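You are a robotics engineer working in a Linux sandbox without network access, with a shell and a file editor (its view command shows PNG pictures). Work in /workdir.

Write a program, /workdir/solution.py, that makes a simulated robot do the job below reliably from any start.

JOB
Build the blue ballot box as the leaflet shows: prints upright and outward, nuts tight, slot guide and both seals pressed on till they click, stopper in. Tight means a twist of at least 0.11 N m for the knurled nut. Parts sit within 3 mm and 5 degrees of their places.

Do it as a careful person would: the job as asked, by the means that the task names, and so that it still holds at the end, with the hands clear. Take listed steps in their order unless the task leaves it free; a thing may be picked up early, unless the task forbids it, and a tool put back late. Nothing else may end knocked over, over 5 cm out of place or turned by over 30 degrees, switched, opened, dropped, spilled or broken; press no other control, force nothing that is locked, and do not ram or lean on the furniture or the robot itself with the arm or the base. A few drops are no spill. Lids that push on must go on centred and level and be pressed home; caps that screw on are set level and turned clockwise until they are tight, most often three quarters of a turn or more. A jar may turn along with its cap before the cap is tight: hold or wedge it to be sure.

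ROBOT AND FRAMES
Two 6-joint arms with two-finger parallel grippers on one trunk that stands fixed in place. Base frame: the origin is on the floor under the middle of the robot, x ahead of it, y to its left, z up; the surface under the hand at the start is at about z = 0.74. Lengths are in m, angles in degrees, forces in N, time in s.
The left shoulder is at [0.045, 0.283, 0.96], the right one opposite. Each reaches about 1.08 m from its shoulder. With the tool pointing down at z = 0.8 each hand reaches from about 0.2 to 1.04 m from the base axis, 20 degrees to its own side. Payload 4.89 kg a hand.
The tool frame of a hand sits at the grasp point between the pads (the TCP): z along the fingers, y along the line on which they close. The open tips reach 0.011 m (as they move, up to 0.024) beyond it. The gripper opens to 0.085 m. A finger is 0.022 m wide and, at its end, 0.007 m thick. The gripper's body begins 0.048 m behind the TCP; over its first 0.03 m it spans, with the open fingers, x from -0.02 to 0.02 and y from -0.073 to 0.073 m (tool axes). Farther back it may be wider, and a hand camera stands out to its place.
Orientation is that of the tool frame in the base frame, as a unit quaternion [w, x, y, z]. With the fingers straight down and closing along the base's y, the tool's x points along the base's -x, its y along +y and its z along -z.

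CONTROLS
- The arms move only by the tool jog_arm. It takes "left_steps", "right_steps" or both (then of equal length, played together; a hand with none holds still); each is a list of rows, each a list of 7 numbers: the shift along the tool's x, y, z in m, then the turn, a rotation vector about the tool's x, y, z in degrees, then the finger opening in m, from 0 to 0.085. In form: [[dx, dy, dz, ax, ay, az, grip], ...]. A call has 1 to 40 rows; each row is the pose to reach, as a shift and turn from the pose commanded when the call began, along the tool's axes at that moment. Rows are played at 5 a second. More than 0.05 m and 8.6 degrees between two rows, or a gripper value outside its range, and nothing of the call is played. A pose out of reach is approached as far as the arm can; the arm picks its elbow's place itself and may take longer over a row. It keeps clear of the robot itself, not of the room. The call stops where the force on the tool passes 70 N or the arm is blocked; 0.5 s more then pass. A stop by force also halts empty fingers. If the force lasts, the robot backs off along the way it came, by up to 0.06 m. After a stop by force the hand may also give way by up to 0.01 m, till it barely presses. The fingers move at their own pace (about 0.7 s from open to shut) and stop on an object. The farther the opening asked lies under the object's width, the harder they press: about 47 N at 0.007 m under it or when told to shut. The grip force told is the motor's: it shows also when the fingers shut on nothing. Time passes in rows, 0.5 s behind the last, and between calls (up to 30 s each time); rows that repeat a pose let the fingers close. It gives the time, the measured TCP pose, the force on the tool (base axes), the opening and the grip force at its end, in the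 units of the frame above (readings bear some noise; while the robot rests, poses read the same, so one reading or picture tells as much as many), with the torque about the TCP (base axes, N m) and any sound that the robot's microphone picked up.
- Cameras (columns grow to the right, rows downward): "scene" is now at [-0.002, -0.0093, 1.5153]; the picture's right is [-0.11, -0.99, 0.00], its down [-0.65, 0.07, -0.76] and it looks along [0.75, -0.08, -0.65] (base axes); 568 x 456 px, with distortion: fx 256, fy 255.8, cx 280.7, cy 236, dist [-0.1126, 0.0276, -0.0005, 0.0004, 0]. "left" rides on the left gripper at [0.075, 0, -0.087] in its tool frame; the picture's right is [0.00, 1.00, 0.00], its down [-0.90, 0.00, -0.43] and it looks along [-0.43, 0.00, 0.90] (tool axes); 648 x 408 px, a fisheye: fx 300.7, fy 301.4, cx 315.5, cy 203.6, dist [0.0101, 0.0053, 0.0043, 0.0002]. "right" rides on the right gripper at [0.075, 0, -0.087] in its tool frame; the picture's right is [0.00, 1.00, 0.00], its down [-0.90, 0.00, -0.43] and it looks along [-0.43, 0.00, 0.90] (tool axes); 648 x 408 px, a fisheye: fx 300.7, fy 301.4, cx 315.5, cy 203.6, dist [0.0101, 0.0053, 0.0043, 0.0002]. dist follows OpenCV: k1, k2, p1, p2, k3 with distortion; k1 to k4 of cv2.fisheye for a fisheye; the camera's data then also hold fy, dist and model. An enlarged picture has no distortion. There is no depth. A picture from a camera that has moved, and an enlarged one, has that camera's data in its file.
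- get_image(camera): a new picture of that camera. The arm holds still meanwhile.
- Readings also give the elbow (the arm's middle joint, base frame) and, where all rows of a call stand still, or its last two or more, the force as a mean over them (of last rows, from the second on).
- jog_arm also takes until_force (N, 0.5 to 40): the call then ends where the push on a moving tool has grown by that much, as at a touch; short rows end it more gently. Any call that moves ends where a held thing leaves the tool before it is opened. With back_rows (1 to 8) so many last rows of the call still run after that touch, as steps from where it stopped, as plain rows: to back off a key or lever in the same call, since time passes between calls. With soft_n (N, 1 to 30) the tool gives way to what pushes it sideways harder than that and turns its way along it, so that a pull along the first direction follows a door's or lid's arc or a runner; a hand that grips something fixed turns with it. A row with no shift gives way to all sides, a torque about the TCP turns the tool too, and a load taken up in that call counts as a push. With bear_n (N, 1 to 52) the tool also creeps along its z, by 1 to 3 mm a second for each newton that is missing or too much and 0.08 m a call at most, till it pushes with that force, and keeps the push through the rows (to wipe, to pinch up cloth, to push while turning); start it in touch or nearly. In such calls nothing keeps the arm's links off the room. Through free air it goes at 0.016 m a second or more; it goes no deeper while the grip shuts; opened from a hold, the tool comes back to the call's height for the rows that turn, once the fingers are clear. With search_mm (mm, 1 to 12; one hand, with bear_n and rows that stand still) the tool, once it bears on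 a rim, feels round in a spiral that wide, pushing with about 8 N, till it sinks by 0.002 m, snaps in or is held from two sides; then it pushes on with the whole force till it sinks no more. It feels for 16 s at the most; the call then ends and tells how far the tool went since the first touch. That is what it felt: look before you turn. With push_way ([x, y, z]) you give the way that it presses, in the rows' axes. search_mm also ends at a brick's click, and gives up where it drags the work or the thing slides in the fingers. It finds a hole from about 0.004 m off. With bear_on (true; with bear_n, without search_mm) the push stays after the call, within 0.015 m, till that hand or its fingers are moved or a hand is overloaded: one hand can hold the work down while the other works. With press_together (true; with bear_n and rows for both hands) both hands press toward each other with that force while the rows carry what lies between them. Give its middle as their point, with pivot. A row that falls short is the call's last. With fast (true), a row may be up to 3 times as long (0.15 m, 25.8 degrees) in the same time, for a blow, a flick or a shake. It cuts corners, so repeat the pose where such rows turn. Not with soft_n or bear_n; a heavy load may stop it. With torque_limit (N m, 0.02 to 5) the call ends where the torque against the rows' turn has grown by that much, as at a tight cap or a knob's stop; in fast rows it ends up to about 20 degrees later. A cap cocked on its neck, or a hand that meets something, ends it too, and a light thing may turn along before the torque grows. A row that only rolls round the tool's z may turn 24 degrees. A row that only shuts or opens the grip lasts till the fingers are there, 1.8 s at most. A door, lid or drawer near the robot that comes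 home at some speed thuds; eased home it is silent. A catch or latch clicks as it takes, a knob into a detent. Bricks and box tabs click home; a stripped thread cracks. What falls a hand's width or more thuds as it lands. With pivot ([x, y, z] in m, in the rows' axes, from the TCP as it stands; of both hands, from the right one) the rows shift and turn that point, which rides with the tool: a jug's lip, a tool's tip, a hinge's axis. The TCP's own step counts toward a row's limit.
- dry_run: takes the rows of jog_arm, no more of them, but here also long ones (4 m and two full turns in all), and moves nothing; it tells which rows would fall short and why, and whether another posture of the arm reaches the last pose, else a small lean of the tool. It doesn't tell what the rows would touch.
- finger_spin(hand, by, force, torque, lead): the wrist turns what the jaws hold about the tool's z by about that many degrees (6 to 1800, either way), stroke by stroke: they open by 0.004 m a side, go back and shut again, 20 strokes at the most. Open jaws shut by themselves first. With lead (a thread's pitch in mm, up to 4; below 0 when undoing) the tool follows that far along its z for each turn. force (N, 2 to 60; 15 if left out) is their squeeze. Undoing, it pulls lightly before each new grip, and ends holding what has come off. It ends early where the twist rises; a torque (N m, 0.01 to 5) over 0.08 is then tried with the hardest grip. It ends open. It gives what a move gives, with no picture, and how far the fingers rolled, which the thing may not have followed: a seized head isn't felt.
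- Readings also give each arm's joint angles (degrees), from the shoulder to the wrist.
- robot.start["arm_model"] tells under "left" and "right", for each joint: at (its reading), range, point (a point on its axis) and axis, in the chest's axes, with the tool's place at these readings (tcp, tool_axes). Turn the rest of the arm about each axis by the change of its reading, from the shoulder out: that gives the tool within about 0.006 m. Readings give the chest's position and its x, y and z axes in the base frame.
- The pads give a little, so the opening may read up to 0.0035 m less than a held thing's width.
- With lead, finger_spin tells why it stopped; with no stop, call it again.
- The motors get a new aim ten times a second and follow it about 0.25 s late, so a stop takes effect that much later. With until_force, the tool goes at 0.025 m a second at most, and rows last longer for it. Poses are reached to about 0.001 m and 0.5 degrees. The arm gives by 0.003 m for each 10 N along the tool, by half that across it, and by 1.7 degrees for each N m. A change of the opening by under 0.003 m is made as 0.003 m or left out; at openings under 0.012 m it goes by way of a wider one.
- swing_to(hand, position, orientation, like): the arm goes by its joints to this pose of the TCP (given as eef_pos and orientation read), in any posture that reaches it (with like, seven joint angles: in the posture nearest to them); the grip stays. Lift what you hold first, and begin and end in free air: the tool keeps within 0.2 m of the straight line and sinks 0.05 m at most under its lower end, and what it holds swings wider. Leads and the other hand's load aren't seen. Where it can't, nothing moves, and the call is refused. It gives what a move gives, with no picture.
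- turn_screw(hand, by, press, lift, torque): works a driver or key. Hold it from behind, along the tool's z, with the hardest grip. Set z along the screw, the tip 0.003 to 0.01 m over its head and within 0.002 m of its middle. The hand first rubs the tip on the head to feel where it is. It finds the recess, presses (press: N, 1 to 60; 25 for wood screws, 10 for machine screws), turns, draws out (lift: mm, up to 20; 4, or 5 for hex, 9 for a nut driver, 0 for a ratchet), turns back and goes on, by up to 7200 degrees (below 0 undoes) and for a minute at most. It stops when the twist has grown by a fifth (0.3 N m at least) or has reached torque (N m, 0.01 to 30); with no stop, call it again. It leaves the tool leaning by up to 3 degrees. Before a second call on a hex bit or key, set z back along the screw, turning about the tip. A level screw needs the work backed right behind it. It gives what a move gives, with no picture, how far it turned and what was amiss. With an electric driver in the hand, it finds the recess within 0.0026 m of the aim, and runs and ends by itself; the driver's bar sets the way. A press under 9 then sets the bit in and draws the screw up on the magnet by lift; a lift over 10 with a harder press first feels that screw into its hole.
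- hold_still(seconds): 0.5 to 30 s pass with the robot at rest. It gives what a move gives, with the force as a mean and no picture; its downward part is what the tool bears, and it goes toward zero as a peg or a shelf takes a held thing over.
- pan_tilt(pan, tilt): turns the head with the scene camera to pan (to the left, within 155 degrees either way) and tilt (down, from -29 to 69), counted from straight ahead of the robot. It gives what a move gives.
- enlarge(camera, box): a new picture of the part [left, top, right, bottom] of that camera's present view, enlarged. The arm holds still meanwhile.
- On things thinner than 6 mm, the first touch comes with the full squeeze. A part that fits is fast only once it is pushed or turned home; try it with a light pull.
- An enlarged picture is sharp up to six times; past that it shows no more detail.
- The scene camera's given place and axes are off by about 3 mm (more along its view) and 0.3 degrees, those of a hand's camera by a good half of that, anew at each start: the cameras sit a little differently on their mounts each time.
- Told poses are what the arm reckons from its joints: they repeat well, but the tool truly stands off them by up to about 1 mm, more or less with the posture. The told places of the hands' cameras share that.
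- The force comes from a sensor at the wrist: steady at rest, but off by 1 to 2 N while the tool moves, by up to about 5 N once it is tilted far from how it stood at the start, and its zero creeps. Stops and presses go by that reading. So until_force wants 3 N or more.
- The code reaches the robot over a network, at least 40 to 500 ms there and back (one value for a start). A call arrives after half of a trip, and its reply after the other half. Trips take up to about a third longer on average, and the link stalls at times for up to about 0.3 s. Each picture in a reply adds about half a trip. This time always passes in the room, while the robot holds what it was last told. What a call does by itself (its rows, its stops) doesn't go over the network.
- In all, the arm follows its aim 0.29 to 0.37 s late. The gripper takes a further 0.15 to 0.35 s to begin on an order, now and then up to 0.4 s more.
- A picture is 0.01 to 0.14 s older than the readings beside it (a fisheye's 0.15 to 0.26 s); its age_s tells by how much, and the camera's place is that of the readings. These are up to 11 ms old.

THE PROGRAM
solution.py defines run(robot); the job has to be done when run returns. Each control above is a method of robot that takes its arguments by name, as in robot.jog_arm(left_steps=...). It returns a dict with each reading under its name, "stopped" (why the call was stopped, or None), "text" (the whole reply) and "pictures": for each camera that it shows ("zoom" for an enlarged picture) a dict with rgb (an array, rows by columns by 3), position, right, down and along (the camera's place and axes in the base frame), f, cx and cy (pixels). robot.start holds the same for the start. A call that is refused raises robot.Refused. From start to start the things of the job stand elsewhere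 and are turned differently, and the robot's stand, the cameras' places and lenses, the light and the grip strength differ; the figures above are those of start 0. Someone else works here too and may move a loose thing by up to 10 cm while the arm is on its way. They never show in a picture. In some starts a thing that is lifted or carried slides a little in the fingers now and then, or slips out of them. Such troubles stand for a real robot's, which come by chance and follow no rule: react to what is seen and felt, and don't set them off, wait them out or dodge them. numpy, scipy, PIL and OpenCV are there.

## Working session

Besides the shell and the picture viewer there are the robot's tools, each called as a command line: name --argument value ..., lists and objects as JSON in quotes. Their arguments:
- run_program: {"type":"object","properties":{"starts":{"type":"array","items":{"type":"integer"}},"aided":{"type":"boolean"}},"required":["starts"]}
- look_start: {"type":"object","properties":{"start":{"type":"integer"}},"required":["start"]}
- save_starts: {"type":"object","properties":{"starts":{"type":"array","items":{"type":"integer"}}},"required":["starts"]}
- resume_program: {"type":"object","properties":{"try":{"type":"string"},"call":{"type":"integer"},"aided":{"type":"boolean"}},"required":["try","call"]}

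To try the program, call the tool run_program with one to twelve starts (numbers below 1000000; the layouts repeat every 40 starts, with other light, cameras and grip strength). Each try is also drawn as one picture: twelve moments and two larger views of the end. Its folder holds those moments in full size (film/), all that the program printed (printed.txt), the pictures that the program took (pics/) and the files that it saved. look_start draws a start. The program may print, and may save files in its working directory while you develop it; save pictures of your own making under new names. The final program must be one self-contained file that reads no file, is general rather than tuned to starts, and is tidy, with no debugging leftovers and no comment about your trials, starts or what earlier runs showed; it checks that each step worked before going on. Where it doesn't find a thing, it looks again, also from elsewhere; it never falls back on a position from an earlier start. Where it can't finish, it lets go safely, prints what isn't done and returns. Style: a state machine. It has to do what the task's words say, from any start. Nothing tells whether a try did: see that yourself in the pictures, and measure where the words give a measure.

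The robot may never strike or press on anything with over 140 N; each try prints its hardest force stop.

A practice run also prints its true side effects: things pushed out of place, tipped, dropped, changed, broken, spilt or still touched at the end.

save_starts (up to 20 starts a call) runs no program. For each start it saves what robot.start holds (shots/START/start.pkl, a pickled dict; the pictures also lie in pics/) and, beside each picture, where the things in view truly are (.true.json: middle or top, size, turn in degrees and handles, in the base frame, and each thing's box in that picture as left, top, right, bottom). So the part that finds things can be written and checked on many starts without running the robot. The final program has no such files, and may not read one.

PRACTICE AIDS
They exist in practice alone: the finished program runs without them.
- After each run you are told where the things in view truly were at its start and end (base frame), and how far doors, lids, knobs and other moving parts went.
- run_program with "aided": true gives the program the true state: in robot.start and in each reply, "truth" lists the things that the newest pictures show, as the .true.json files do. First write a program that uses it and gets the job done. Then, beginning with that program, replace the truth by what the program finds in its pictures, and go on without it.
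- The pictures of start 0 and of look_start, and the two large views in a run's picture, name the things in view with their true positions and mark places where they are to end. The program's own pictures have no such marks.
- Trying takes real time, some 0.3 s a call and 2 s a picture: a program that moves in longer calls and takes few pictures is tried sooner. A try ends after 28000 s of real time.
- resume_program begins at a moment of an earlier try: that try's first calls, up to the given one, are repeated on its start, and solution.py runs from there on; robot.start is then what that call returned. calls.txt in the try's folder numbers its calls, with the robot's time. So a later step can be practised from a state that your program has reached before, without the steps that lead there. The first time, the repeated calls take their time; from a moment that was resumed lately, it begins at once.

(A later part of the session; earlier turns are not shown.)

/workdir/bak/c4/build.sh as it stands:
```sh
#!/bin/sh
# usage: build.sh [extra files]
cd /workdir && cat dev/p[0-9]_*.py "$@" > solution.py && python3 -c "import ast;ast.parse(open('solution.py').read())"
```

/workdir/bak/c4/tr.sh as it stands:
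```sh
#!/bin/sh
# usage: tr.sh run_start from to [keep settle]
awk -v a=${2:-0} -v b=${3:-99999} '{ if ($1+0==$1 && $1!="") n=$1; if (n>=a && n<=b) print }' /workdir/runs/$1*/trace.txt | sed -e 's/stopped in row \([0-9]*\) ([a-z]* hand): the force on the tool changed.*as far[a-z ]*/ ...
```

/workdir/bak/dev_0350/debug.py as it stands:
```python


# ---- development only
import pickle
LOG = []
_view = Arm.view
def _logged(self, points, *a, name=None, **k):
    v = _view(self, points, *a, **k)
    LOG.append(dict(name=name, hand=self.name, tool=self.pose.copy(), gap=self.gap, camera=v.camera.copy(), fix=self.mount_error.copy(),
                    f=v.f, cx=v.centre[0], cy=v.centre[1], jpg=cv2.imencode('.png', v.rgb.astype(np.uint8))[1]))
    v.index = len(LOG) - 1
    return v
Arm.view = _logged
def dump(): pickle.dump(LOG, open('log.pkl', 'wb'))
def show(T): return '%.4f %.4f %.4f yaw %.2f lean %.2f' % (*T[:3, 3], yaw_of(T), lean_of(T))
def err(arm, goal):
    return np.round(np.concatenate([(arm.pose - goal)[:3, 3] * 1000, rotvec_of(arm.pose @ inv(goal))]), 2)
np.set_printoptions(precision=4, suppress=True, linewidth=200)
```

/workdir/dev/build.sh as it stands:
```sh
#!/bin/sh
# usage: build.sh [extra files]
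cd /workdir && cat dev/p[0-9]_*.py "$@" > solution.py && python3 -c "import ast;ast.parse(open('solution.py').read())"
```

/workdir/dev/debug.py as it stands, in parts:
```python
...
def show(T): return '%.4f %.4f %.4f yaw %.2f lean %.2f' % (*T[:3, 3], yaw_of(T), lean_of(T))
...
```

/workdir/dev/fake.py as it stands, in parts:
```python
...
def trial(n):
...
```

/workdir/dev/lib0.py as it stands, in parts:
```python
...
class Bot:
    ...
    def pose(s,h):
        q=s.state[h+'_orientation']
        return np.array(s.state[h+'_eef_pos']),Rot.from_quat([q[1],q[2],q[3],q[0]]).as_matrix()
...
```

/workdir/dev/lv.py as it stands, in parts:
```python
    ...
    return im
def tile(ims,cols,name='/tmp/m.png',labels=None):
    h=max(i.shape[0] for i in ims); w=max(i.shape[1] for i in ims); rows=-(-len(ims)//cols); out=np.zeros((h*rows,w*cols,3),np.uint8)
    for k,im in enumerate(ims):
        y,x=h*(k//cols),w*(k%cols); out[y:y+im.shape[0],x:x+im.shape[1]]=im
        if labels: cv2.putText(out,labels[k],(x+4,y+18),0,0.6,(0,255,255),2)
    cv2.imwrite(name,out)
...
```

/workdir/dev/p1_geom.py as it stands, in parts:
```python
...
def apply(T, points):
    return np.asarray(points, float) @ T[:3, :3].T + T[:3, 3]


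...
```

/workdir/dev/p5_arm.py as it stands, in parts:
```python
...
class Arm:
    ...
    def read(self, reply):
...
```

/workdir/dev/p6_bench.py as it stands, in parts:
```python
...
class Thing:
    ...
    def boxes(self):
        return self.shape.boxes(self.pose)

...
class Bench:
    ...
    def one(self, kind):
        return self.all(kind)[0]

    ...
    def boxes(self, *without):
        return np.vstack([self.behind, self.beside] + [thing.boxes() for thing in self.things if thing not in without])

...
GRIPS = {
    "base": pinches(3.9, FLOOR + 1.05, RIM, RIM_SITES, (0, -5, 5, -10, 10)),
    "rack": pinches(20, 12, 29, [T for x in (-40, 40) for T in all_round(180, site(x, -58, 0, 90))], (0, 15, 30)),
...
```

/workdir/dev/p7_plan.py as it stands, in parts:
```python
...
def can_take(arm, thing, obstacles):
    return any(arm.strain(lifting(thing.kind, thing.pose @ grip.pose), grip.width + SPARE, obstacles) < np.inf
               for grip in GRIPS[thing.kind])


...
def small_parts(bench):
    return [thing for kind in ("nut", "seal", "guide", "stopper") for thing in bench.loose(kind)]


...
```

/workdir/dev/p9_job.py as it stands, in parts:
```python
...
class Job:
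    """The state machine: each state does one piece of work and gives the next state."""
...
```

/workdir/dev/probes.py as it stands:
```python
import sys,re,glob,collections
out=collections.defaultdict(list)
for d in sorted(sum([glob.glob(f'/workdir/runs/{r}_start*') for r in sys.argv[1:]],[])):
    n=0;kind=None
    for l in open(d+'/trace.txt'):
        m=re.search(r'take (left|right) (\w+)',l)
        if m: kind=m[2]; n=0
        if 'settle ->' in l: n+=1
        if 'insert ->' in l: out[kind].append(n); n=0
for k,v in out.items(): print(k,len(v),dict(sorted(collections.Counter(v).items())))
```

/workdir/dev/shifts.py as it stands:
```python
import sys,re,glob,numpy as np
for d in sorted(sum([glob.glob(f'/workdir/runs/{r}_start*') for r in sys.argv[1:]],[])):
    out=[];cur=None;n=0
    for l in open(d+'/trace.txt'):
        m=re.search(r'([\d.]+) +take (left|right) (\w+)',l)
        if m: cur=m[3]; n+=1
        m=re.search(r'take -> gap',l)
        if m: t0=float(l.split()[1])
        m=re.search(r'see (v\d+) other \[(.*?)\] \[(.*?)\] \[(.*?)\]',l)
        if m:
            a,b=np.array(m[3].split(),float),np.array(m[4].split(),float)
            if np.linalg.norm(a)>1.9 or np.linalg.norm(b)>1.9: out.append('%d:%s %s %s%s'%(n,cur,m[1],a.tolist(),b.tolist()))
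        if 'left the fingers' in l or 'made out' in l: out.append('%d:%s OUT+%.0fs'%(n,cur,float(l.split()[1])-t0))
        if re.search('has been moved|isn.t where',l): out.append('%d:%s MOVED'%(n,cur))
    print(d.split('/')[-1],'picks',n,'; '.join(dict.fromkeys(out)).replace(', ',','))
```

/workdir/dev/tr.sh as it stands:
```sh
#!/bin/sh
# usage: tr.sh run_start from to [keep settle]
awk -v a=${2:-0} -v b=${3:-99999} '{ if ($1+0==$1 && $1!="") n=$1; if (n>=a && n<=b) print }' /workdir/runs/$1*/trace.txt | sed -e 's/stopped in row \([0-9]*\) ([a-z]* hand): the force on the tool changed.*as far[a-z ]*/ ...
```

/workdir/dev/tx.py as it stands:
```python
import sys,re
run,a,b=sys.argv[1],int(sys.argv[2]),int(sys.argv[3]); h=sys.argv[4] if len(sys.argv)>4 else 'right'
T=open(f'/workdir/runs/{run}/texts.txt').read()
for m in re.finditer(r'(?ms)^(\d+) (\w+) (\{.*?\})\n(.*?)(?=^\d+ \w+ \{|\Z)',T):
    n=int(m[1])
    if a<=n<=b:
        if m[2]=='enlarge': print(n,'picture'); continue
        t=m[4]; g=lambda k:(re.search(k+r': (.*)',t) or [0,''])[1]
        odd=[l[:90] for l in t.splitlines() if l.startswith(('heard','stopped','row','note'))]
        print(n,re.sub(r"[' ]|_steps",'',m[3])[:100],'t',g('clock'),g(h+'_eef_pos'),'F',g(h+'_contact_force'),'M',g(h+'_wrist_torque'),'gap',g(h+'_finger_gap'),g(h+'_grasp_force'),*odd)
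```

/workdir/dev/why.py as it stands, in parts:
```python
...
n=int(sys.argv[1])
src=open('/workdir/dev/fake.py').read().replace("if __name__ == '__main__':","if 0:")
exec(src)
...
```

```bash
cd /workdir; export OMP_NUM_THREADS=1; cat > /tmp/t.py <<'E'
import sys; sys.argv=['x']
exec(open('/workdir/dev/fake.py').read())
n=24
class Stop(Exception): pass
def mr(s):
    global J; J=s; raise Stop
Job.make_room=mr
import traceback as tb; tb.print_exc=lambda: None
trial(24); b=J.bench; arm=J.builder.right
im=np.full((1100,600,3),255,np.uint8); P=lambda p:np.int32(np.c_[(p[:,0]-0.55)*1000,(0.35-p[:,1])*1000])
for t in b.things:
    for s in t.shape.solids: cv2.polylines(im,[cv2.convexHull(P(apply(t.pose,s.points)))],True,(0,0,0))
    ok=can_take(arm,t,b.boxes(t)) if t in small_parts(b) else True
    cv2.putText(im,t.kind,tuple(map(int,P(t.pose[None,:3,3])[0])),0,0.5,(255,0,0) if ok else (0,0,255))
cv2.imwrite('/tmp/m.png',cv2.rotate(im,cv2.ROTATE_90_COUNTERCLOCKWISE)); print(b.edge,show(b.one('base').pose))
E
python3 /tmp/t.py
```

```text
24 t 32 calls 12 cpu 0
0.5875 0.8560 -0.1280 0.7400 yaw 88.00 lean 0.00
```

View /tmp/m.png

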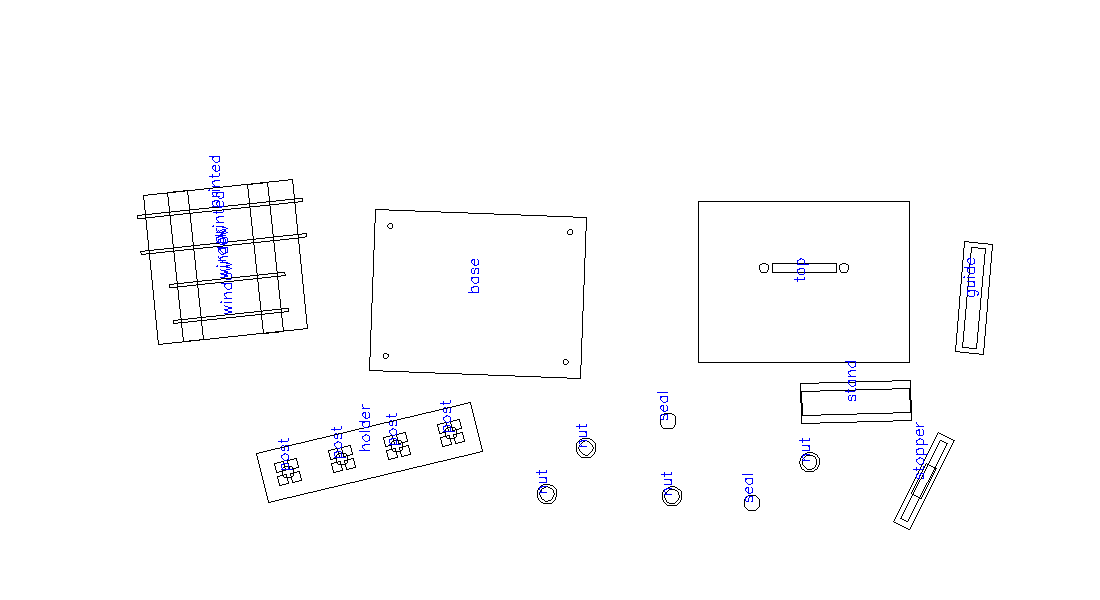

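```bash
cd /workdir; export OMP_NUM_THREADS=1; sed -i 's/FLOOR + 1.05, RIM/FLOOR + 1.25, RIM/' dev/p6_bench.py; dev/build.sh dev/debug.py; python3 dev/fake.py 24 26 7 | cut -c1-200
```

```text
The ballot box is built.
24 t 1169 calls 364 cpu 30 ASIDE:nut ASIDE:seal SLIDE:base(-60,-84,-45) nut30
The ballot box is built.
26 t 1169 calls 363 cpu 10 ASIDE:nut ASIDE:nut SLIDE:base(-132,-12,5) post20 top12 nut20
The ballot box is built.
7 t 1136 calls 351 cpu 7 ASIDE:guide SLIDE:base(-72,-84,5) nut30 nut20
```

```bash
cd /workdir; mkdir -p bak/c5 && cp dev/p*.py dev/debug.py bak/c5/
```

```text
(no output)
```

run_program --starts '[81,82,83,85,86,89,90,92,93,94,96,98]'

```text
start 81: the program ran to its end; ended at 1477 s after 548 calls; force stops 1, the hardest at 124 N; side effects: none; picture: runs/024_start81/film.png
truly, at the start (base frame, m): ballot box base middle [0.878, -0.181, 0.816], turned 65.0 degrees; corner post middle [0.723, 0.221, 0.805], turned -81.0 degrees; corner post middle [0.732, 0.166, 0.805], turned -81.0 degrees; corner post middle [0.741, 0.111, 0.805], turned -81.0 degrees; corner post middle [0.749, 0.055, 0.805], turned -81.0 degrees; window panel middle [0.846, 0.06, 0.803], turned -91.0 degrees; window panel middle [0.882, 0.059, 0.803], turned -91.0 degrees; printed panel middle [0.918, 0.059, 0.803], turned -91.0 degrees; printed panel middle [0.954, 0.058, 0.803], turned -91.0 degrees; ballot box top plate middle [0.977, -0.486, 0.76], turned -75.0 degrees; slot stopper middle [0.71, -0.667, 0.754], turned 71.0 degrees; slot guide middle [0.782, -0.423, 0.749], turned 180.0 degrees; knurled nut middle [0.705, -0.142, 0.747], turned -156.0 degrees; red seal middle [0.717, -0.271, 0.748], turned 67.0 degrees; knurled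 nut middle [0.714, -0.488, 0.747], turned 47.0 degrees; red seal middle [0.886, -0.674, 0.748], turned 69.0 degrees
truly, at the end (base frame, m): ballot box base middle [0.809, -0.213, 0.816], turned 65.0 degrees; corner post middle [0.906, -0.158, 0.805], turned -115.0 degrees; corner post middle [0.712, -0.267, 0.805], turned -114.0 degrees; corner post middle [0.831, -0.322, 0.805], turned -115.0 degrees; corner post middle [0.787, -0.104, 0.805], turned -114.0 degrees; window panel middle [0.847, -0.13, 0.805], turned 155.0 degrees; window panel middle [0.772, -0.295, 0.805], turned 156.0 degrees; printed panel middle [0.868, -0.24, 0.805], turned 65.0 degrees; printed panel middle [0.75, -0.185, 0.805], turned -115.0 degrees; ballot box top plate middle [0.809, -0.212, 0.88], turned 66.0 degrees; slot stopper middle [0.839, -0.225, 0.88], turned -115.0 degrees; slot guide middle [0.838, -0.225, 0.867], turned -115.0 degrees; knurled nut middle [0.713, -0.268, 0.871], turned -172.0 degrees; red seal middle [0.788, -0.104, 0.89], turned 38.0 degrees; knurled nut middle [0.788, -0.104, 0.871], turned 58.0 degrees; red seal middle [0.831, -0.322, 0.89], turned 90.0 degrees
PANELS: the printed has left the fingers
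The ballot box is built.
 548 1476.5 end wall 2631 cpu 223

start 82: the program ran to its end; ended at 1415 s after 548 calls; force stops 0; side effects: none; picture: runs/024_start82/film.png
truly, at the start (base frame, m): ballot box base middle [0.875, -0.225, 0.816], turned 118.0 degrees; corner post middle [0.767, 0.155, 0.805], turned -94.0 degrees; corner post middle [0.763, 0.099, 0.805], turned -94.0 degrees; corner post middle [0.76, 0.043, 0.805], turned -94.0 degrees; corner post middle [0.757, -0.013, 0.805], turned -94.0 degrees; window panel middle [0.839, 0.068, 0.803], turned -89.0 degrees; window panel middle [0.875, 0.068, 0.803], turned -89.0 degrees; printed panel middle [0.911, 0.069, 0.803], turned -89.0 degrees; printed panel middle [0.947, 0.069, 0.803], turned -89.0 degrees; ballot box top plate middle [1.031, -0.585, 0.76], turned -99.0 degrees; slot stopper middle [0.704, -0.469, 0.754], turned -118.0 degrees; slot guide middle [0.847, -0.482, 0.749], turned 178.0 degrees; knurled nut middle [0.874, -0.418, 0.747], turned -57.0 degrees; red seal middle [0.682, -0.659, 0.748], turned 11.0 degrees; knurled nut middle [0.737, -0.661, 0.747], turned 76.0 degrees; red seal middle [0.691, -0.566, 0.748], turned 45.0 degrees
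truly, at the end (base frame, m): ballot box base middle [0.836, -0.223, 0.816], turned 109.0 degrees; corner post middle [0.868, -0.116, 0.805], turned -72.0 degrees; corner post middle [0.805, -0.33, 0.805], turned -71.0 degrees; corner post middle [0.928, -0.286, 0.805], turned -71.0 degrees; corner post middle [0.745, -0.16, 0.805], turned -70.0 degrees; window panel middle [0.806, -0.138, 0.805], turned -160.0 degrees; window panel middle [0.867, -0.308, 0.805], turned -161.0 degrees; printed panel middle [0.898, -0.202, 0.805], turned 110.0 degrees; printed panel middle [0.775, -0.245, 0.805], turned -71.0 degrees; ballot box top plate middle [0.837, -0.223, 0.88], turned -71.0 degrees; slot stopper middle [0.808, -0.234, 0.88], turned 109.0 degrees; slot guide middle [0.807, -0.234, 0.867], turned 109.0 degrees; knurled nut middle [0.805, -0.329, 0.871], turned -46.0 degrees; red seal middle [0.927, -0.286, 0.89], turned 30.0 degrees; knurled nut middle [0.927, -0.286, 0.871], turned 83.0 degrees; red seal middle [0.745, -0.159, 0.89], turned 64.0 degrees
MAKE_ROOM: the base didn't slide all the way
NUTS: the fingers missed the nut
The ballot box is built.
 548 1415.3 end wall 2515 cpu 222

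start 83: the program ran to its end; ended at 1432 s after 553 calls; force stops 0; side effects: none; picture: runs/024_start83/film.png
truly, at the start (base frame, m): ballot box base middle [0.787, -0.103, 0.816], turned 21.0 degrees; corner post middle [0.701, 0.232, 0.805], turned -108.0 degrees; corner post middle [0.683, 0.179, 0.805], turned -108.0 degrees; corner post middle [0.666, 0.126, 0.805], turned -108.0 degrees; corner post middle [0.648, 0.073, 0.805], turned -108.0 degrees; window panel middle [0.827, 0.176, 0.803], turned -84.0 degrees; window panel middle [0.862, 0.18, 0.803], turned -84.0 degrees; printed panel middle [0.898, 0.184, 0.803], turned -84.0 degrees; printed panel middle [0.934, 0.188, 0.803], turned -84.0 degrees; ballot box top plate middle [0.877, -0.408, 0.76], turned -90.0 degrees; slot stopper middle [0.63, -0.45, 0.754], turned -103.0 degrees; slot guide middle [0.747, -0.304, 0.749], turned -91.0 degrees; knurled nut middle [0.656, -0.369, 0.747], turned -39.0 degrees; red seal middle [0.635, -0.284, 0.748], turned -172.0 degrees; knurled nut middle [0.61, -0.169, 0.747], turned -155.0 degrees; red seal middle [0.762, -0.393, 0.748], turned 88.0 degrees
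truly, at the end (base frame, m): ballot box base middle [0.779, -0.115, 0.816], turned 23.0 degrees; corner post middle [0.887, -0.139, 0.805], turned -157.0 degrees; corner post middle [0.67, -0.091, 0.805], turned -157.0 degrees; corner post middle [0.722, -0.211, 0.805], turned -157.0 degrees; corner post middle [0.835, -0.02, 0.805], turned -157.0 degrees; window panel middle [0.862, -0.08, 0.805], turned 113.0 degrees; window panel middle [0.696, -0.151, 0.805], turned 113.0 degrees; printed panel middle [0.805, -0.175, 0.805], turned 24.0 degrees; printed panel middle [0.753, -0.055, 0.805], turned -156.0 degrees; ballot box top plate middle [0.778, -0.115, 0.88], turned 23.0 degrees; slot stopper middle [0.791, -0.144, 0.88], turned 23.0 degrees; slot guide middle [0.791, -0.144, 0.867], turned -157.0 degrees; knurled nut middle [0.835, -0.02, 0.871], turned -40.0 degrees; red seal middle [0.835, -0.02, 0.89], turned -148.0 degrees; knurled nut middle [0.722, -0.21, 0.871], turned 130.0 degrees; red seal middle [0.722, -0.21, 0.89], turned 111.0 degrees
MAKE_ROOM: the base didn't slide all the way
PANELS: the window has left the fingers
PANELS: the window has been moved
The ballot box is built.
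 553 1432.0 end wall 2510 cpu 230

start 85: the program ran to its end; ended at 1472 s after 640 calls; force stops 0; side effects: none; picture: runs/024_start85/film.png
truly, at the start (base frame, m): ballot box base middle [0.803, -0.182, 0.816], turned -90.0 degrees; corner post middle [0.646, 0.18, 0.805], turned -78.0 degrees; corner post middle [0.657, 0.126, 0.805], turned -78.0 degrees; corner post middle [0.669, 0.071, 0.805], turned -78.0 degrees; corner post middle [0.68, 0.016, 0.805], turned -78.0 degrees; window panel middle [0.813, 0.032, 0.803], turned -65.0 degrees; window panel middle [0.846, 0.048, 0.803], turned -65.0 degrees; printed panel middle [0.879, 0.063, 0.803], turned -65.0 degrees; printed panel middle [0.911, 0.078, 0.803], turned -65.0 degrees; ballot box top plate middle [0.929, -0.561, 0.76], turned 91.0 degrees; slot stopper middle [0.682, -0.398, 0.754], turned 79.0 degrees; slot guide middle [0.762, -0.386, 0.749], turned 94.0 degrees; knurled nut middle [0.862, -0.347, 0.747], turned -42.0 degrees; red seal middle [0.63, -0.451, 0.748], turned -84.0 degrees; knurled nut middle [0.62, -0.068, 0.747], turned -103.0 degrees; red seal middle [0.634, -0.384, 0.748], turned -69.0 degrees
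truly, at the end (base frame, m): ballot box base middle [0.802, -0.182, 0.816], turned -90.0 degrees; corner post middle [0.867, -0.092, 0.805], turned -92.0 degrees; corner post middle [0.737, -0.272, 0.805], turned -89.0 degrees; corner post middle [0.867, -0.273, 0.805], turned -91.0 degrees; corner post middle [0.738, -0.092, 0.805], turned -90.0 degrees; window panel middle [0.803, -0.092, 0.805], turned 180.0 degrees; window panel middle [0.802, -0.273, 0.805], turned 180.0 degrees; printed panel middle [0.867, -0.183, 0.805], turned 90.0 degrees; printed panel middle [0.737, -0.182, 0.805], turned -90.0 degrees; ballot box top plate middle [0.802, -0.182, 0.88], turned -90.0 degrees; slot stopper middle [0.771, -0.181, 0.88], turned 89.0 degrees; slot guide middle [0.77, -0.182, 0.867], turned 90.0 degrees; knurled nut middle [0.867, -0.092, 0.871], turned -122.0 degrees; red seal middle [0.737, -0.092, 0.89], turned -39.0 degrees; knurled nut middle [0.737, -0.272, 0.871], turned -128.0 degrees; red seal middle [0.867, -0.272, 0.89], turned -69.0 degrees
TOP: the fingers missed the top
STOPPER: the stopper doesn't find its opening
STOPPER: the stopper doesn't find its opening
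STOPPER: the stopper doesn't find its opening
The ballot box is built.
 640 1471.8 end wall 2725 cpu 220

start 86: the program ran to its end; ended at 1391 s after 593 calls; force stops 0; side effects: none; picture: runs/024_start86/film.png
truly, at the start (base frame, m): ballot box base middle [0.825, -0.132, 0.816], turned 90.0 degrees; corner post middle [0.725, 0.266, 0.805], turned -107.0 degrees; corner post middle [0.709, 0.212, 0.805], turned -107.0 degrees; corner post middle [0.693, 0.158, 0.805], turned -107.0 degrees; corner post middle [0.677, 0.105, 0.805], turned -107.0 degrees; window panel middle [0.838, 0.116, 0.803], turned -66.0 degrees; window panel middle [0.871, 0.131, 0.803], turned -66.0 degrees; printed panel middle [0.903, 0.146, 0.803], turned -66.0 degrees; printed panel middle [0.936, 0.161, 0.803], turned -66.0 degrees; ballot box top plate middle [0.936, -0.393, 0.76], turned -165.0 degrees; slot stopper middle [0.785, -0.598, 0.754], turned -174.0 degrees; slot guide middle [0.684, -0.21, 0.749], turned 72.0 degrees; knurled nut middle [0.635, -0.124, 0.747], turned -161.0 degrees; red seal middle [0.678, -0.594, 0.748], turned -9.0 degrees; knurled nut middle [0.627, -0.354, 0.747], turned 106.0 degrees; red seal middle [0.68, -0.298, 0.748], turned -115.0 degrees
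truly, at the end (base frame, m): ballot box base middle [0.8, -0.154, 0.816], turned 90.0 degrees; corner post middle [0.864, -0.063, 0.805], turned -90.0 degrees; corner post middle [0.736, -0.244, 0.805], turned -180.0 degrees; corner post middle [0.866, -0.244, 0.805], turned -179.0 degrees; corner post middle [0.734, -0.064, 0.805], turned -178.0 degrees; window panel middle [0.8, -0.063, 0.805], turned -180.0 degrees; window panel middle [0.801, -0.244, 0.805], turned -180.0 degrees; printed panel middle [0.864, -0.153, 0.805], turned 91.0 degrees; printed panel middle [0.736, -0.154, 0.805], turned -90.0 degrees; ballot box top plate middle [0.8, -0.153, 0.88], turned -89.0 degrees; slot stopper middle [0.768, -0.153, 0.88], turned -89.0 degrees; slot guide middle [0.768, -0.153, 0.867], turned -89.0 degrees; knurled nut middle [0.735, -0.244, 0.871], turned 176.0 degrees; knurled nut middle [0.864, -0.063, 0.871], turned 100.0 degrees; red seal middle [0.734, -0.064, 0.89], turned -113.0 degrees; knurled nut middle [0.734, -0.064, 0.871], turned 16.0 degrees
The ballot box is built.
 593 1391.4 end wall 2523 cpu 214

start 89: the program ran to its end; ended at 1323 s after 547 calls; force stops 0; side effects: none; picture: runs/024_start89/film.png
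truly, at the start (base frame, m): ballot box base middle [0.817, -0.13, 0.816], turned 74.0 degrees; corner post middle [0.657, 0.221, 0.805], turned -92.0 degrees; corner post middle [0.655, 0.165, 0.805], turned -92.0 degrees; corner post middle [0.654, 0.109, 0.805], turned -92.0 degrees; corner post middle [0.652, 0.053, 0.805], turned -92.0 degrees; window panel middle [0.774, 0.12, 0.803], turned -91.0 degrees; window panel middle [0.81, 0.119, 0.803], turned -91.0 degrees; printed panel middle [0.846, 0.119, 0.803], turned -91.0 degrees; printed panel middle [0.882, 0.118, 0.803], turned -91.0 degrees; ballot box top plate middle [0.932, -0.395, 0.76], turned -102.0 degrees; slot stopper middle [0.662, -0.656, 0.754], turned 94.0 degrees; slot guide middle [0.688, -0.289, 0.749], turned -6.0 degrees; knurled nut middle [0.653, -0.361, 0.747], turned 97.0 degrees; red seal middle [0.721, -0.632, 0.748], turned -24.0 degrees; knurled nut middle [0.837, -0.54, 0.747], turned -90.0 degrees; red seal middle [0.64, -0.43, 0.748], turned -154.0 degrees
truly, at the end (base frame, m): ballot box base middle [0.782, -0.14, 0.816], turned 75.0 degrees; corner post middle [0.869, -0.07, 0.805], turned -106.0 degrees; corner post middle [0.695, -0.209, 0.805], turned -104.0 degrees; corner post middle [0.821, -0.244, 0.805], turned -105.0 degrees; corner post middle [0.744, -0.036, 0.805], turned -106.0 degrees; window panel middle [0.807, -0.053, 0.805], turned 165.0 degrees; window panel middle [0.758, -0.227, 0.805], turned 165.0 degrees; printed panel middle [0.845, -0.157, 0.805], turned 75.0 degrees; printed panel middle [0.719, -0.122, 0.805], turned -106.0 degrees; ballot box top plate middle [0.782, -0.14, 0.88], turned -105.0 degrees; slot stopper middle [0.752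, -0.132, 0.88], turned -105.0 degrees; slot guide middle [0.751, -0.131, 0.867], turned 75.0 degrees; knurled nut middle [0.821, -0.244, 0.871], turned 126.0 degrees; red seal middle [0.821, -0.244, 0.89], turned 6.0 degrees; knurled nut middle [0.868, -0.071, 0.871], turned -75.0 degrees; red seal middle [0.743, -0.036, 0.89], turned -125.0 degrees
NUTS: the fingers missed the nut
The ballot box is built.
 547 1323.3 end wall 2436 cpu 237

start 90: the program ran to its end; ended at 1874 s after 894 calls; force stops 0; side effects: none; picture: runs/024_start90/film.png
truly, at the start (base frame, m): ballot box base middle [0.809, -0.184, 0.816], turned -60.0 degrees; corner post middle [0.713, 0.176, 0.805], turned -93.0 degrees; corner post middle [0.709, 0.12, 0.805], turned -93.0 degrees; corner post middle [0.706, 0.064, 0.805], turned -93.0 degrees; corner post middle [0.703, 0.008, 0.805], turned -93.0 degrees; window panel middle [0.824, 0.079, 0.803], turned -99.0 degrees; window panel middle [0.86, 0.073, 0.803], turned -99.0 degrees; printed panel middle [0.896, 0.067, 0.803], turned -99.0 degrees; printed panel middle [0.931, 0.062, 0.803], turned -99.0 degrees; ballot box top plate middle [0.879, -0.529, 0.76], turned 93.0 degrees; slot stopper middle [0.703, -0.705, 0.754], turned 62.0 degrees; slot guide middle [0.642, -0.112, 0.749], turned -84.0 degrees; knurled nut middle [0.796, -0.376, 0.747], turned -158.0 degrees; red seal middle [0.679, -0.485, 0.748], turned 29.0 degrees; knurled nut middle [0.642, -0.393, 0.747], turned -173.0 degrees; red seal middle [0.697, -0.429, 0.748], turned 55.0 degrees
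truly, at the end (base frame, m): ballot box base middle [0.809, -0.184, 0.816], turned -60.0 degrees; corner post middle [0.821, -0.073, 0.805], turned -61.0 degrees; corner post middle [0.797, -0.295, 0.805], turned -60.0 degrees; corner post middle [0.91, -0.23, 0.805], turned -60.0 degrees; corner post middle [0.707, -0.138, 0.805], turned -61.0 degrees; window panel middle [0.765, -0.105, 0.805], turned -150.0 degrees; window panel middle [0.854, -0.262, 0.805], turned -150.0 degrees; printed panel middle [0.865, -0.151, 0.805], turned 120.0 degrees; printed panel middle [0.752, -0.218, 0.805], turned -60.0 degrees; ballot box top plate middle [0.808, -0.184, 0.88], turned 120.0 degrees; slot stopper middle [0.837, -0.169, 0.88], turned 120.0 degrees; slot guide middle [0.836, -0.168, 0.867], turned 120.0 degrees; knurled nut middle [0.797, -0.294, 0.871], turned -151.0 degrees; red seal middle [0.708, -0.138, 0.89], turned 59.0 degrees; knurled nut middle [0.708, -0.138, 0.871], turned -166.0 degrees; red seal middle [0.91, -0.23, 0.89], turned 79.0 degrees
SEALS: the fingers missed the seal
STOPPER: the stopper doesn't find its opening
CHECK: the stopper doesn't sit in its place
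RECOVER: no stopper is to be seen
STOPPER: no stopper is to be seen
STOPPER: no stopper is to be seen
STOPPER: no stopper is to be seen
STOPPER: no stopper is to be seen
STOPPER: no stopper is to be seen
STOPPER: no stopper is to be seen
Not done: 1 x stopper
 894 1873.7 end wall 3078 cpu 314

start 92: the program ran to its end; ended at 1188 s after 487 calls; force stops 0; side effects: none; picture: runs/024_start92/film.png
truly, at the start (base frame, m): ballot box base middle [0.704, -0.166, 0.816], turned -96.0 degrees; corner post middle [0.67, 0.191, 0.805], turned -91.0 degrees; corner post middle [0.669, 0.135, 0.805], turned -91.0 degrees; corner post middle [0.668, 0.079, 0.805], turned -91.0 degrees; corner post middle [0.668, 0.023, 0.805], turned -91.0 degrees; window panel middle [0.791, 0.062, 0.803], turned -63.0 degrees; window panel middle [0.823, 0.078, 0.803], turned -63.0 degrees; printed panel middle [0.855, 0.094, 0.803], turned -63.0 degrees; printed panel middle [0.887, 0.11, 0.803], turned -63.0 degrees; ballot box top plate middle [0.93, -0.483, 0.76], turned -106.0 degrees; slot stopper middle [0.619, -0.528, 0.754], turned 87.0 degrees; slot guide middle [0.737, -0.397, 0.749], turned 150.0 degrees; knurled nut middle [0.688, -0.528, 0.747], turned -8.0 degrees; red seal middle [0.743, -0.732, 0.748], turned -174.0 degrees; knurled nut middle [0.804, -0.315, 0.747], turned 152.0 degrees; red seal middle [0.65, -0.365, 0.748], turned 52.0 degrees
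truly, at the end (base frame, m): ballot box base middle [0.704, -0.166, 0.816], turned -96.0 degrees; corner post middle [0.63, -0.249, 0.805], turned -96.0 degrees; corner post middle [0.698, -0.217, 0.761], turned -97.0 degrees; corner post middle [0.758, -0.263, 0.805], turned -96.0 degrees; corner post middle [0.649, -0.069, 0.805], turned -96.0 degrees; window panel middle [0.791, 0.062, 0.803], turned -63.0 degrees; window panel middle [0.823, 0.078, 0.803], turned -63.0 degrees; printed panel middle [0.855, 0.094, 0.803], turned -63.0 degrees; printed panel middle [0.887, 0.11, 0.803], turned -63.0 degrees; ballot box top plate middle [0.93, -0.483, 0.76], turned -106.0 degrees; slot stopper middle [0.619, -0.528, 0.754], turned 87.0 degrees; slot guide middle [0.737, -0.397, 0.749], turned 150.0 degrees; knurled nut middle [0.688, -0.528, 0.747], turned -8.0 degrees; red seal middle [0.743, -0.732, 0.748], turned -174.0 degrees; knurled nut middle [0.804, -0.315, 0.747], turned 152.0 degrees; red seal middle [0.65, -0.365, 0.748], turned 52.0 degrees
POSTS: the post has left the fingers
POSTS: the post doesn't sit in its place
POSTS: no post is to be seen
POSTS: no post is to be seen
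POSTS: no post is to be seen
POSTS: no post is to be seen
POSTS: no post is to be seen
POSTS: no post is to be seen
POSTS: no post is to be seen
POSTS: no post is to be seen
Not done: 1 x post, 2 x window, 2 x printed, 1 x top, 4 x nut, 2 x seal, 1 x guide, 1 x stopper
 487 1187.7 end wall 1688 cpu 384

start 93: the program ran to its end; ended at 1607 s after 658 calls; force stops 0; side effects: none; picture: runs/024_start93/film.png
truly, at the start (base frame, m): ballot box base middle [0.838, -0.249, 0.816], turned -178.0 degrees; corner post middle [0.707, 0.08, 0.805], turned -89.0 degrees; corner post middle [0.707, 0.024, 0.805], turned -89.0 degrees; corner post middle [0.708, -0.032, 0.805], turned -89.0 degrees; corner post middle [0.709, -0.088, 0.805], turned -89.0 degrees; window panel middle [0.832, -0.038, 0.803], turned -76.0 degrees; window panel middle [0.867, -0.029, 0.803], turned -76.0 degrees; printed panel middle [0.902, -0.02, 0.803], turned -76.0 degrees; printed panel middle [0.937, -0.011, 0.803], turned -76.0 degrees; ballot box top plate middle [0.926, -0.574, 0.76], turned -96.0 degrees; slot stopper middle [0.728, -0.562, 0.754], turned 107.0 degrees; slot guide middle [0.794, -0.51, 0.749], turned -85.0 degrees; knurled nut middle [0.703, -0.704, 0.747], turned 56.0 degrees; red seal middle [0.71, -0.471, 0.748], turned -85.0 degrees; red seal middle [0.762, -0.396, 0.748], turned 2.0 degrees; knurled nut middle [0.683, -0.386, 0.747], turned -94.0 degrees
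truly, at the end (base frame, m): ballot box base middle [0.813, -0.248, 0.816], turned -163.0 degrees; corner post middle [0.918, -0.284, 0.805], turned -77.0 degrees; corner post middle [0.708, -0.211, 0.805], turned -73.0 degrees; corner post middle [0.745, -0.336, 0.805], turned -72.0 degrees; corner post middle [0.881, -0.16, 0.805], turned -71.0 degrees; window panel middle [0.9, -0.222, 0.805], turned -73.0 degrees; window panel middle [0.726, -0.274, 0.805], turned 107.0 degrees; printed panel middle [0.832, -0.31, 0.805], turned 17.0 degrees; printed panel middle [0.795, -0.185, 0.805], turned -164.0 degrees; ballot box top plate middle [0.813, -0.247, 0.88], turned 17.0 degrees; slot stopper middle [0.728, -0.562, 0.754], turned 107.0 degrees; slot guide middle [0.794, -0.51, 0.749], turned -85.0 degrees; knurled nut middle [0.745, -0.336, 0.871], turned 42.0 degrees; red seal middle [0.881, -0.16, 0.89], turned -69.0 degrees; knurled nut middle [0.918, -0.284, 0.871], turned -101.0 degrees; red seal middle [0.903, -0.381, 0.748], turned -11.0 degrees
PANELS: the window sticks on its way down
SEALS: the seal has left the fingers
SEALS: the seal doesn't sit in its place
SEALS: the seal isn't where it was
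SEALS: the seal isn't where it was
SEALS: the seal isn't where it was
RECOVER: no seal is to be seen
SEALS: no seal is to be seen
SEALS: no seal is to be seen
Not done: 1 x seal, 1 x guide, 1 x stopper
 658 1607.1 end wall 2609 cpu 237

start 94: the program ran to its end; ended at 1336 s after 550 calls; force stops 0; side effects: none; picture: runs/024_start94/film.png
truly, at the start (base frame, m): ballot box base middle [0.819, -0.163, 0.816], turned -88.0 degrees; corner post middle [0.65, 0.226, 0.805], turned -67.0 degrees; corner post middle [0.672, 0.175, 0.805], turned -67.0 degrees; corner post middle [0.694, 0.123, 0.805], turned -67.0 degrees; corner post middle [0.715, 0.071, 0.805], turned -67.0 degrees; window panel middle [0.832, 0.117, 0.803], turned -55.0 degrees; window panel middle [0.861, 0.138, 0.803], turned -55.0 degrees; printed panel middle [0.891, 0.158, 0.803], turned -55.0 degrees; printed panel middle [0.921, 0.179, 0.803], turned -55.0 degrees; ballot box top plate middle [0.885, -0.402, 0.76], turned -96.0 degrees; slot stopper middle [0.842, -0.587, 0.754], turned -117.0 degrees; slot guide middle [0.746, -0.349, 0.749], turned -95.0 degrees; knurled nut middle [0.97, -0.102, 0.747], turned -149.0 degrees; red seal middle [0.685, -0.576, 0.748], turned 89.0 degrees; knurled nut middle [0.698, -0.293, 0.747], turned 141.0 degrees; red seal middle [0.693, -0.432, 0.748], turned -105.0 degrees
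truly, at the end (base frame, m): ballot box base middle [0.805, -0.162, 0.816], turned -88.0 degrees; corner post middle [0.868, -0.07, 0.805], turned -89.0 degrees; corner post middle [0.743, -0.253, 0.805], turned -88.0 degrees; corner post middle [0.873, -0.25, 0.805], turned -88.0 degrees; corner post middle [0.738, -0.073, 0.805], turned -88.0 degrees; window panel middle [0.803, -0.071, 0.805], turned -178.0 degrees; window panel middle [0.809, -0.251, 0.805], turned -178.0 degrees; printed panel middle [0.87, -0.159, 0.805], turned 92.0 degrees; printed panel middle [0.741, -0.163, 0.805], turned -89.0 degrees; ballot box top plate middle [0.806, -0.161, 0.88], turned 92.0 degrees; slot stopper middle [0.838, -0.16, 0.88], turned -88.0 degrees; slot guide middle [0.838, -0.16, 0.867], turned -88.0 degrees; knurled nut middle [0.868, -0.07, 0.871], turned -75.0 degrees; red seal middle [0.873, -0.25, 0.89], turned 135.0 degrees; knurled nut middle [0.873, -0.25, 0.871], turned 134.0 degrees; red seal middle [0.738, -0.074, 0.89], turned -59.0 degrees
The ballot box is built.
 550 1335.9 end wall 2452 cpu 226

start 96: the program ran to its end; ended at 1050 s after 396 calls; force stops 0; side effects: none; picture: runs/024_start96/film.png
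truly, at the start (base frame, m): ballot box base middle [0.872, -0.18, 0.816], turned -101.0 degrees; corner post middle [0.642, 0.062, 0.805], turned -76.0 degrees; corner post middle [0.656, 0.008, 0.805], turned -76.0 degrees; corner post middle [0.669, -0.047, 0.805], turned -76.0 degrees; corner post middle [0.683, -0.101, 0.805], turned -76.0 degrees; window panel middle [0.809, 0.041, 0.803], turned -64.0 degrees; window panel middle [0.841, 0.057, 0.803], turned -64.0 degrees; printed panel middle [0.874, 0.073, 0.803], turned -64.0 degrees; printed panel middle [0.906, 0.089, 0.803], turned -64.0 degrees; ballot box top plate middle [0.991, -0.476, 0.76], turned 113.0 degrees; slot stopper middle [0.638, -0.514, 0.754], turned -144.0 degrees; slot guide middle [0.693, -0.382, 0.749], turned -91.0 degrees; knurled nut middle [0.732, -0.249, 0.747], turned -155.0 degrees; red seal middle [0.652, -0.331, 0.748], turned 32.0 degrees; knurled nut middle [0.702, -0.186, 0.747], turned 110.0 degrees; red seal middle [0.649, -0.676, 0.748], turned 48.0 degrees
truly, at the end (base frame, m): ballot box base middle [0.821, -0.193, 0.816], turned -82.0 degrees; corner post middle [0.872, -0.095, 0.805], turned -83.0 degrees; corner post middle [0.769, -0.291, 0.805], turned -82.0 degrees; corner post middle [0.898, -0.273, 0.805], turned -83.0 degrees; corner post middle [0.744, -0.113, 0.805], turned -82.0 degrees; window panel middle [0.809, -0.103, 0.805], turned -172.0 degrees; window panel middle [0.834, -0.282, 0.805], turned -172.0 degrees; printed panel middle [0.886, -0.184, 0.805], turned 99.0 degrees; printed panel middle [0.756, -0.202, 0.805], turned -82.0 degrees; ballot box top plate middle [0.82, -0.194, 0.88], turned 98.0 degrees; slot stopper middle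 [0.638, -0.514, 0.754], turned -144.0 degrees; slot guide middle [0.693, -0.382, 0.749], turned -91.0 degrees; knurled nut middle [0.732, -0.249, 0.747], turned -155.0 degrees; red seal middle [0.652, -0.331, 0.748], turned 32.0 degrees; knurled nut middle [0.769, -0.292, 0.871], turned 103.0 degrees; red seal middle [0.649, -0.676, 0.748], turned 48.0 degrees
TOP: the top has left the fingers
TOP: the top has been moved
TOP: the top has left the fingers
NUTS: the right hand can't get at the nut
NUTS: the right hand can't get at the nut
NUTS: the right hand can't get at the nut
NUTS: the right hand can't get at the nut
NUTS: the right hand can't get at the nut
NUTS: the right hand can't get at the nut
NUTS: the right hand can't get at the nut
NUTS: the right hand can't get at the nut
Not done: 1 x nut, 2 x seal, 1 x guide, 1 x stopper
 396 1049.9 end wall 1957 cpu 194

start 98: the program ran to its end; ended at 669 s after 201 calls; force stops 0; side effects: none; picture: runs/024_start98/film.png
truly, at the start (base frame, m): ballot box base middle [0.852, -0.137, 0.816], turned -34.0 degrees; corner post middle [0.645, 0.109, 0.805], turned -81.0 degrees; corner post middle [0.654, 0.054, 0.805], turned -81.0 degrees; corner post middle [0.662, -0.002, 0.805], turned -81.0 degrees; corner post middle [0.671, -0.057, 0.805], turned -81.0 degrees; window panel middle [0.813, 0.133, 0.803], turned -87.0 degrees; window panel middle [0.848, 0.135, 0.803], turned -87.0 degrees; printed panel middle [0.884, 0.137, 0.803], turned -87.0 degrees; printed panel middle [0.92, 0.139, 0.803], turned -87.0 degrees; ballot box top plate middle [0.939, -0.398, 0.76], turned -85.0 degrees; slot stopper middle [0.755, -0.621, 0.754], turned -50.0 degrees; slot guide middle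 [0.657, -0.162, 0.749], turned -131.0 degrees; knurled nut middle [0.674, -0.497, 0.747], turned -4.0 degrees; red seal middle [0.697, -0.319, 0.748], turned 95.0 degrees; knurled nut middle [0.656, -0.586, 0.747], turned -140.0 degrees; red seal middle [0.747, -0.399, 0.748], turned 116.0 degrees
truly, at the end (base frame, m): ballot box base middle [0.788, -0.155, 0.816], turned -36.0 degrees; corner post middle [0.754, -0.05, 0.805], turned -36.0 degrees; corner post middle [0.823, -0.26, 0.805], turned -126.0 degrees; corner post middle [0.9, -0.155, 0.805], turned -36.0 degrees; corner post middle [0.678, -0.156, 0.805], turned -36.0 degrees; window panel middle [0.716, -0.102, 0.805], turned -126.0 degrees; window panel middle [0.81, 0.111, 0.771], turned -69.0 degrees; printed panel middle [0.884, 0.137, 0.803], turned -86.0 degrees; printed panel middle [0.92, 0.139, 0.803], turned -86.0 degrees; ballot box top plate middle [0.939, -0.398, 0.76], turned -85.0 degrees; slot stopper middle [0.755, -0.621, 0.754], turned -50.0 degrees; slot guide middle [0.916, -0.596, 0.749], turned -131.0 degrees; knurled nut middle [0.674, -0.497, 0.747], turned -4.0 degrees; red seal middle [0.697, -0.319, 0.748], turned 95.0 degrees; knurled nut middle [0.656, -0.586, 0.747], turned -140.0 degrees; red seal middle [0.747, -0.399, 0.748], turned 116.0 degrees
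MAKE_ROOM: the base didn't slide all the way
MAKE_ROOM: the base has been moved
PANELS: the window has left the fingers
PANELS: the window isn't where it was
PANELS: the window isn't where it was
PANELS: the window isn't where it was
PANELS: the window isn't where it was
PANELS: the window isn't where it was
PANELS: the window isn't where it was
PANELS: the window isn't where it was
Not done: 1 x window, 2 x printed, 1 x top, 4 x nut, 2 x seal, 1 x guide, 1 x stopper
 201  669.0 end wall 1203 cpu 276
```

```bash
cd /workdir; export OMP_NUM_THREADS=1; grep -n "70 N\|passe\|overload\|blocked" runs/024_start81/texts.txt | cut -c1-250 | head; grep "!" runs/024_start81/trace.txt | grep -v "touch\|snap\|torque" | cut -c1-200 | head; python3 dev/shifts.py 024 | cut -c1-330; python3 dev/probes.py 024
```

```text
9630:stopped in row 5 (right hand): the force on the tool passed its limit at 124 N (the readings are from after the stop); the commanded pose is now the measured one
 204  521.4      ! left row 6 (left hand): the held thing left the tool [-0.3  0.  -0.1] z 0.8958 gap 0.0
024_start81 picks 20 9:printed v51 [-1.8,0.1,-0.7][0.0,0.0,-0.2]; 10:printed OUT+2s; 11:printed v55 [-0.7,5.4,-0.3][0.0,0.1,0.1]
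024_start82 picks 20 7:window v37 [-1.1,1.5,0.5][0.0,0.1,-0.0]; 14:nut v82 [-1.9,0.5,-0.0][-0.0,-0.0,-0.0]; 15:nut v95 [-1.7,1.4,-0.0][-0.0,-0.0,-0.0]
024_start83 picks 21 7:window OUT+2s; 8:window MOVED; 9:window v35 [-1.0,2.3,0.4][-0.0,0.0,0.4]; 10:window v46 [0.1,-2.0,0.1][0.0,0.0,-0.2]; 10:window v46 [-0.3,0.6,-5.2][0.6,0.3,-0.0]; 10:window v48 [0.1,-2.2,0.2][0.0,0.0,-0.2]; 12:printed v58 [-0.4,0.8,-0.3][2.1,0.3,0.0]; 12:printed v62 [1.9,-1.5,0.2][0.0,0.0,-0.2]
024_start85 picks 18 
024_start86 picks 19 10:printed v58 [0.0,-1.7,-1.1][0.1,-0.0,0.0]
024_start89 picks 20 8:window v44 [1.0,2.0,-0.2][0.0,0.1,0.1]
024_start90 picks 19 5:window v33 [1.5,1.5,0.8][-0.0,0.0,-0.0]; 7:window v42 [1.5,1.7,0.5][-0.1,0.0,0.0]; 10:top v60 [-0.4,0.2,-0.6][-2.0,3.4,0.2]; 18:guide v129 [0.2,0.1,-7.1][-0.7,-0.4,0.2]
024_start92 picks 4 3:post OUT+6s
024_start93 picks 19 6:window v35 [-0.1,0.2,2.0][0.2,0.0,0.0]; 6:window v38 [0.2,-0.7,-2.5][0.3,0.1,0.0]; 16:seal OUT+5s; 17:seal MOVED; 18:seal MOVED; 19:seal MOVED
024_start94 picks 19 8:window v44 [-1.9,-0.1,-0.4][-0.0,0.3,-0.0]; 10:printed v58 [0.1,-1.9,-0.5][-0.1,-0.0,0.0]
024_start96 picks 16 6:window v35 [-1.9,-0.3,-0.9][-0.0,0.0,0.0]; 9:printed v56 [0.4,-2.5,-0.5][0.6,0.1,-0.0]; 10:top OUT+4s; 11:top MOVED; 12:top OUT+2s; 14:nut v71 [1.4,1.6,0.2][-0.0,0.0,-0.0]
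024_start98 picks 17 3:base MOVED; 10:window OUT+6s; 11:window MOVED; 12:window MOVED; 13:window MOVED; 14:window MOVED; 15:window MOVED; 16:window MOVED; 17:window MOVED
post 47 {1: 47}
window 21 {1: 20, 2: 1}
printed 20 {1: 20}
top 10 {1: 10}
nut 39 {1: 38, 2: 1}
seal 17 {1: 14, 4: 3}
guide 8 {1: 8}
stopper 8 {1: 4, 3: 1, 6: 1, 12: 1, 28: 1}
```

```bash
cd /workdir; export OMP_NUM_THREADS=1; n=$(head -9630 runs/024_start81/texts.txt | grep -E "^[0-9]+ (jog_arm|finger_spin)" | tail -1 | cut -d' ' -f1); echo $n; python3 dev/tx.py 024_start81 $((n-5)) $((n+3)) | cut -c1-260; dev/tr.sh 024_start81 $((n-12)) $((n+8)) zzz | cut -c1-150
```

```text
514
509 {right:(2,[0.0,0.0,0.0,0.0,0.0,0.0,0.013])} t 1386.5 [0.8383, -0.2254, 0.9559] F [-1.7, -0.2, 0.5] M [0.02, -0.24, -0.03] gap 0.0127 0.1
510 {right:(3,[0.0005,0.0006,0.0302,-0.2208,0.1302,-0.1475,0.013])} t 1388.1 [0.8373, -0.2257, 0.9265] F [-1.5, -0.9, 1.0] M [0.13, -0.21, -0.01] gap 0.0127 0.1
511 {right:(14,[0.0,0.0,0.03,0.0,0.0,0.0,0.013]),until_force:4} t 1391.0 [0.8378, -0.226, 0.9041] F [-0.8, -0.9, 2.0] M [0.14, -0.11, 0.0] gap 0.0127 0.0 stopped in row 10 (right hand): the force on the tool changed by as much as was asked; the
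512 {right:(10,[0.0,0.0,0.0,0.0,0.0,0.0,0.013]),bear_n:24} t 1393.9 [0.8378, -0.226, 0.9038] F [-2.6, -1.9, 23.1] M [0.05, -0.27, 0.01] gap 0.0127 1.4
513 {right:(10,[0.0,0.0,0.0,0.0,0.0,0.0,0.013]),bear_n:38} t 1396.9 [0.8378, -0.226, 0.9036] F [-6.4, -2.4, 37.8] M [-0.01, -0.24, 0.0] gap 0.014 4.3
514 {right:(10,[0.0,0.0,0.0,0.0,0.0,0.0,0.013]),bear_n:52} t 1398.6 [0.8379, -0.2268, 0.9001] F [-2.1, -1.2, 6.2] M [0.13, -0.05, 0.0] gap 0.01 0.3 heard: snap stopped in row 5 (right hand): the force on the tool passed its limit at 124 N (the readin
515 {right:(5,[-0.0012,0.0003,-0.0519,-0.3847,-0.249,-0.0513,0.013])} t 1400.5 [0.8387, -0.225, 0.9502] F [-0.9, -0.8, 0.5] M [0.12, -0.12, -0.02] gap 0.0135 0.0
516 {right:(20,[0.3956,-0.0554,0.0197,0.0,0.0,151.5616,0.0256])} t 1405.6 [0.7265, -0.608, 0.9297] F [-1.6, -0.6, 0.7] M [0.07, -0.22, -0.02] gap 0.0257 0.1
517 {right:(9,[-0.0561,-0.021,0.083,0.0,-0.0,22.935,0.0256])} t 1408.4 [0.7112, -0.6656, 0.8464] F [-1.3, -1.1, 1.9] M [0.16, -0.19, -0.01] gap 0.0257 0.1
 503 1373.3 ! right row 5 (right hand): touch [-1. -0.3 2.3] z 0.8942 gap 0.0281
 504 1375.9 ! right row 7 (right hand): touch [-1.8 -0.3 2.7] z 0.8942 gap 0.0281
 505 1378.3 insert -> [1.4 0.6 3.4] [0.1 -0.5 0.1] f [-4.8 -2. 13.6]
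 508 1383.0 see v130 guide [0.88] [0.5 1.2 0.6] [-0. 0. 0.]
 508 1383.0 press_home []
 511 1391.0 ! right row 10 (right hand): touch [-0.8 -0.9 2. ] z 0.9041 gap 0.0127
 514 1398.6 ! right heard: snap; row 5 (right hand): the force on the tool passed its limit at 124 N (the readings are from after [-2.1 -1.2 6.2] z 0.
 515 1400.5 press_home -> ['heard: snap']
 515 1400.5 == GUIDE wall 2521 cpu 215
 515 1400.5 == STOPPER wall 2521 cpu 215
 515 1400.5 take right stopper at 0.7096 -0.6663 0.7400 yaw 71.31 lean 0.00 tilt 0
 519 1409.7 see v131 stopper [0.91] [0.3 -1.2 -1.1] [-0.2 -0. 0.2]
 521 1416.7 take -> gap 0.0119
```

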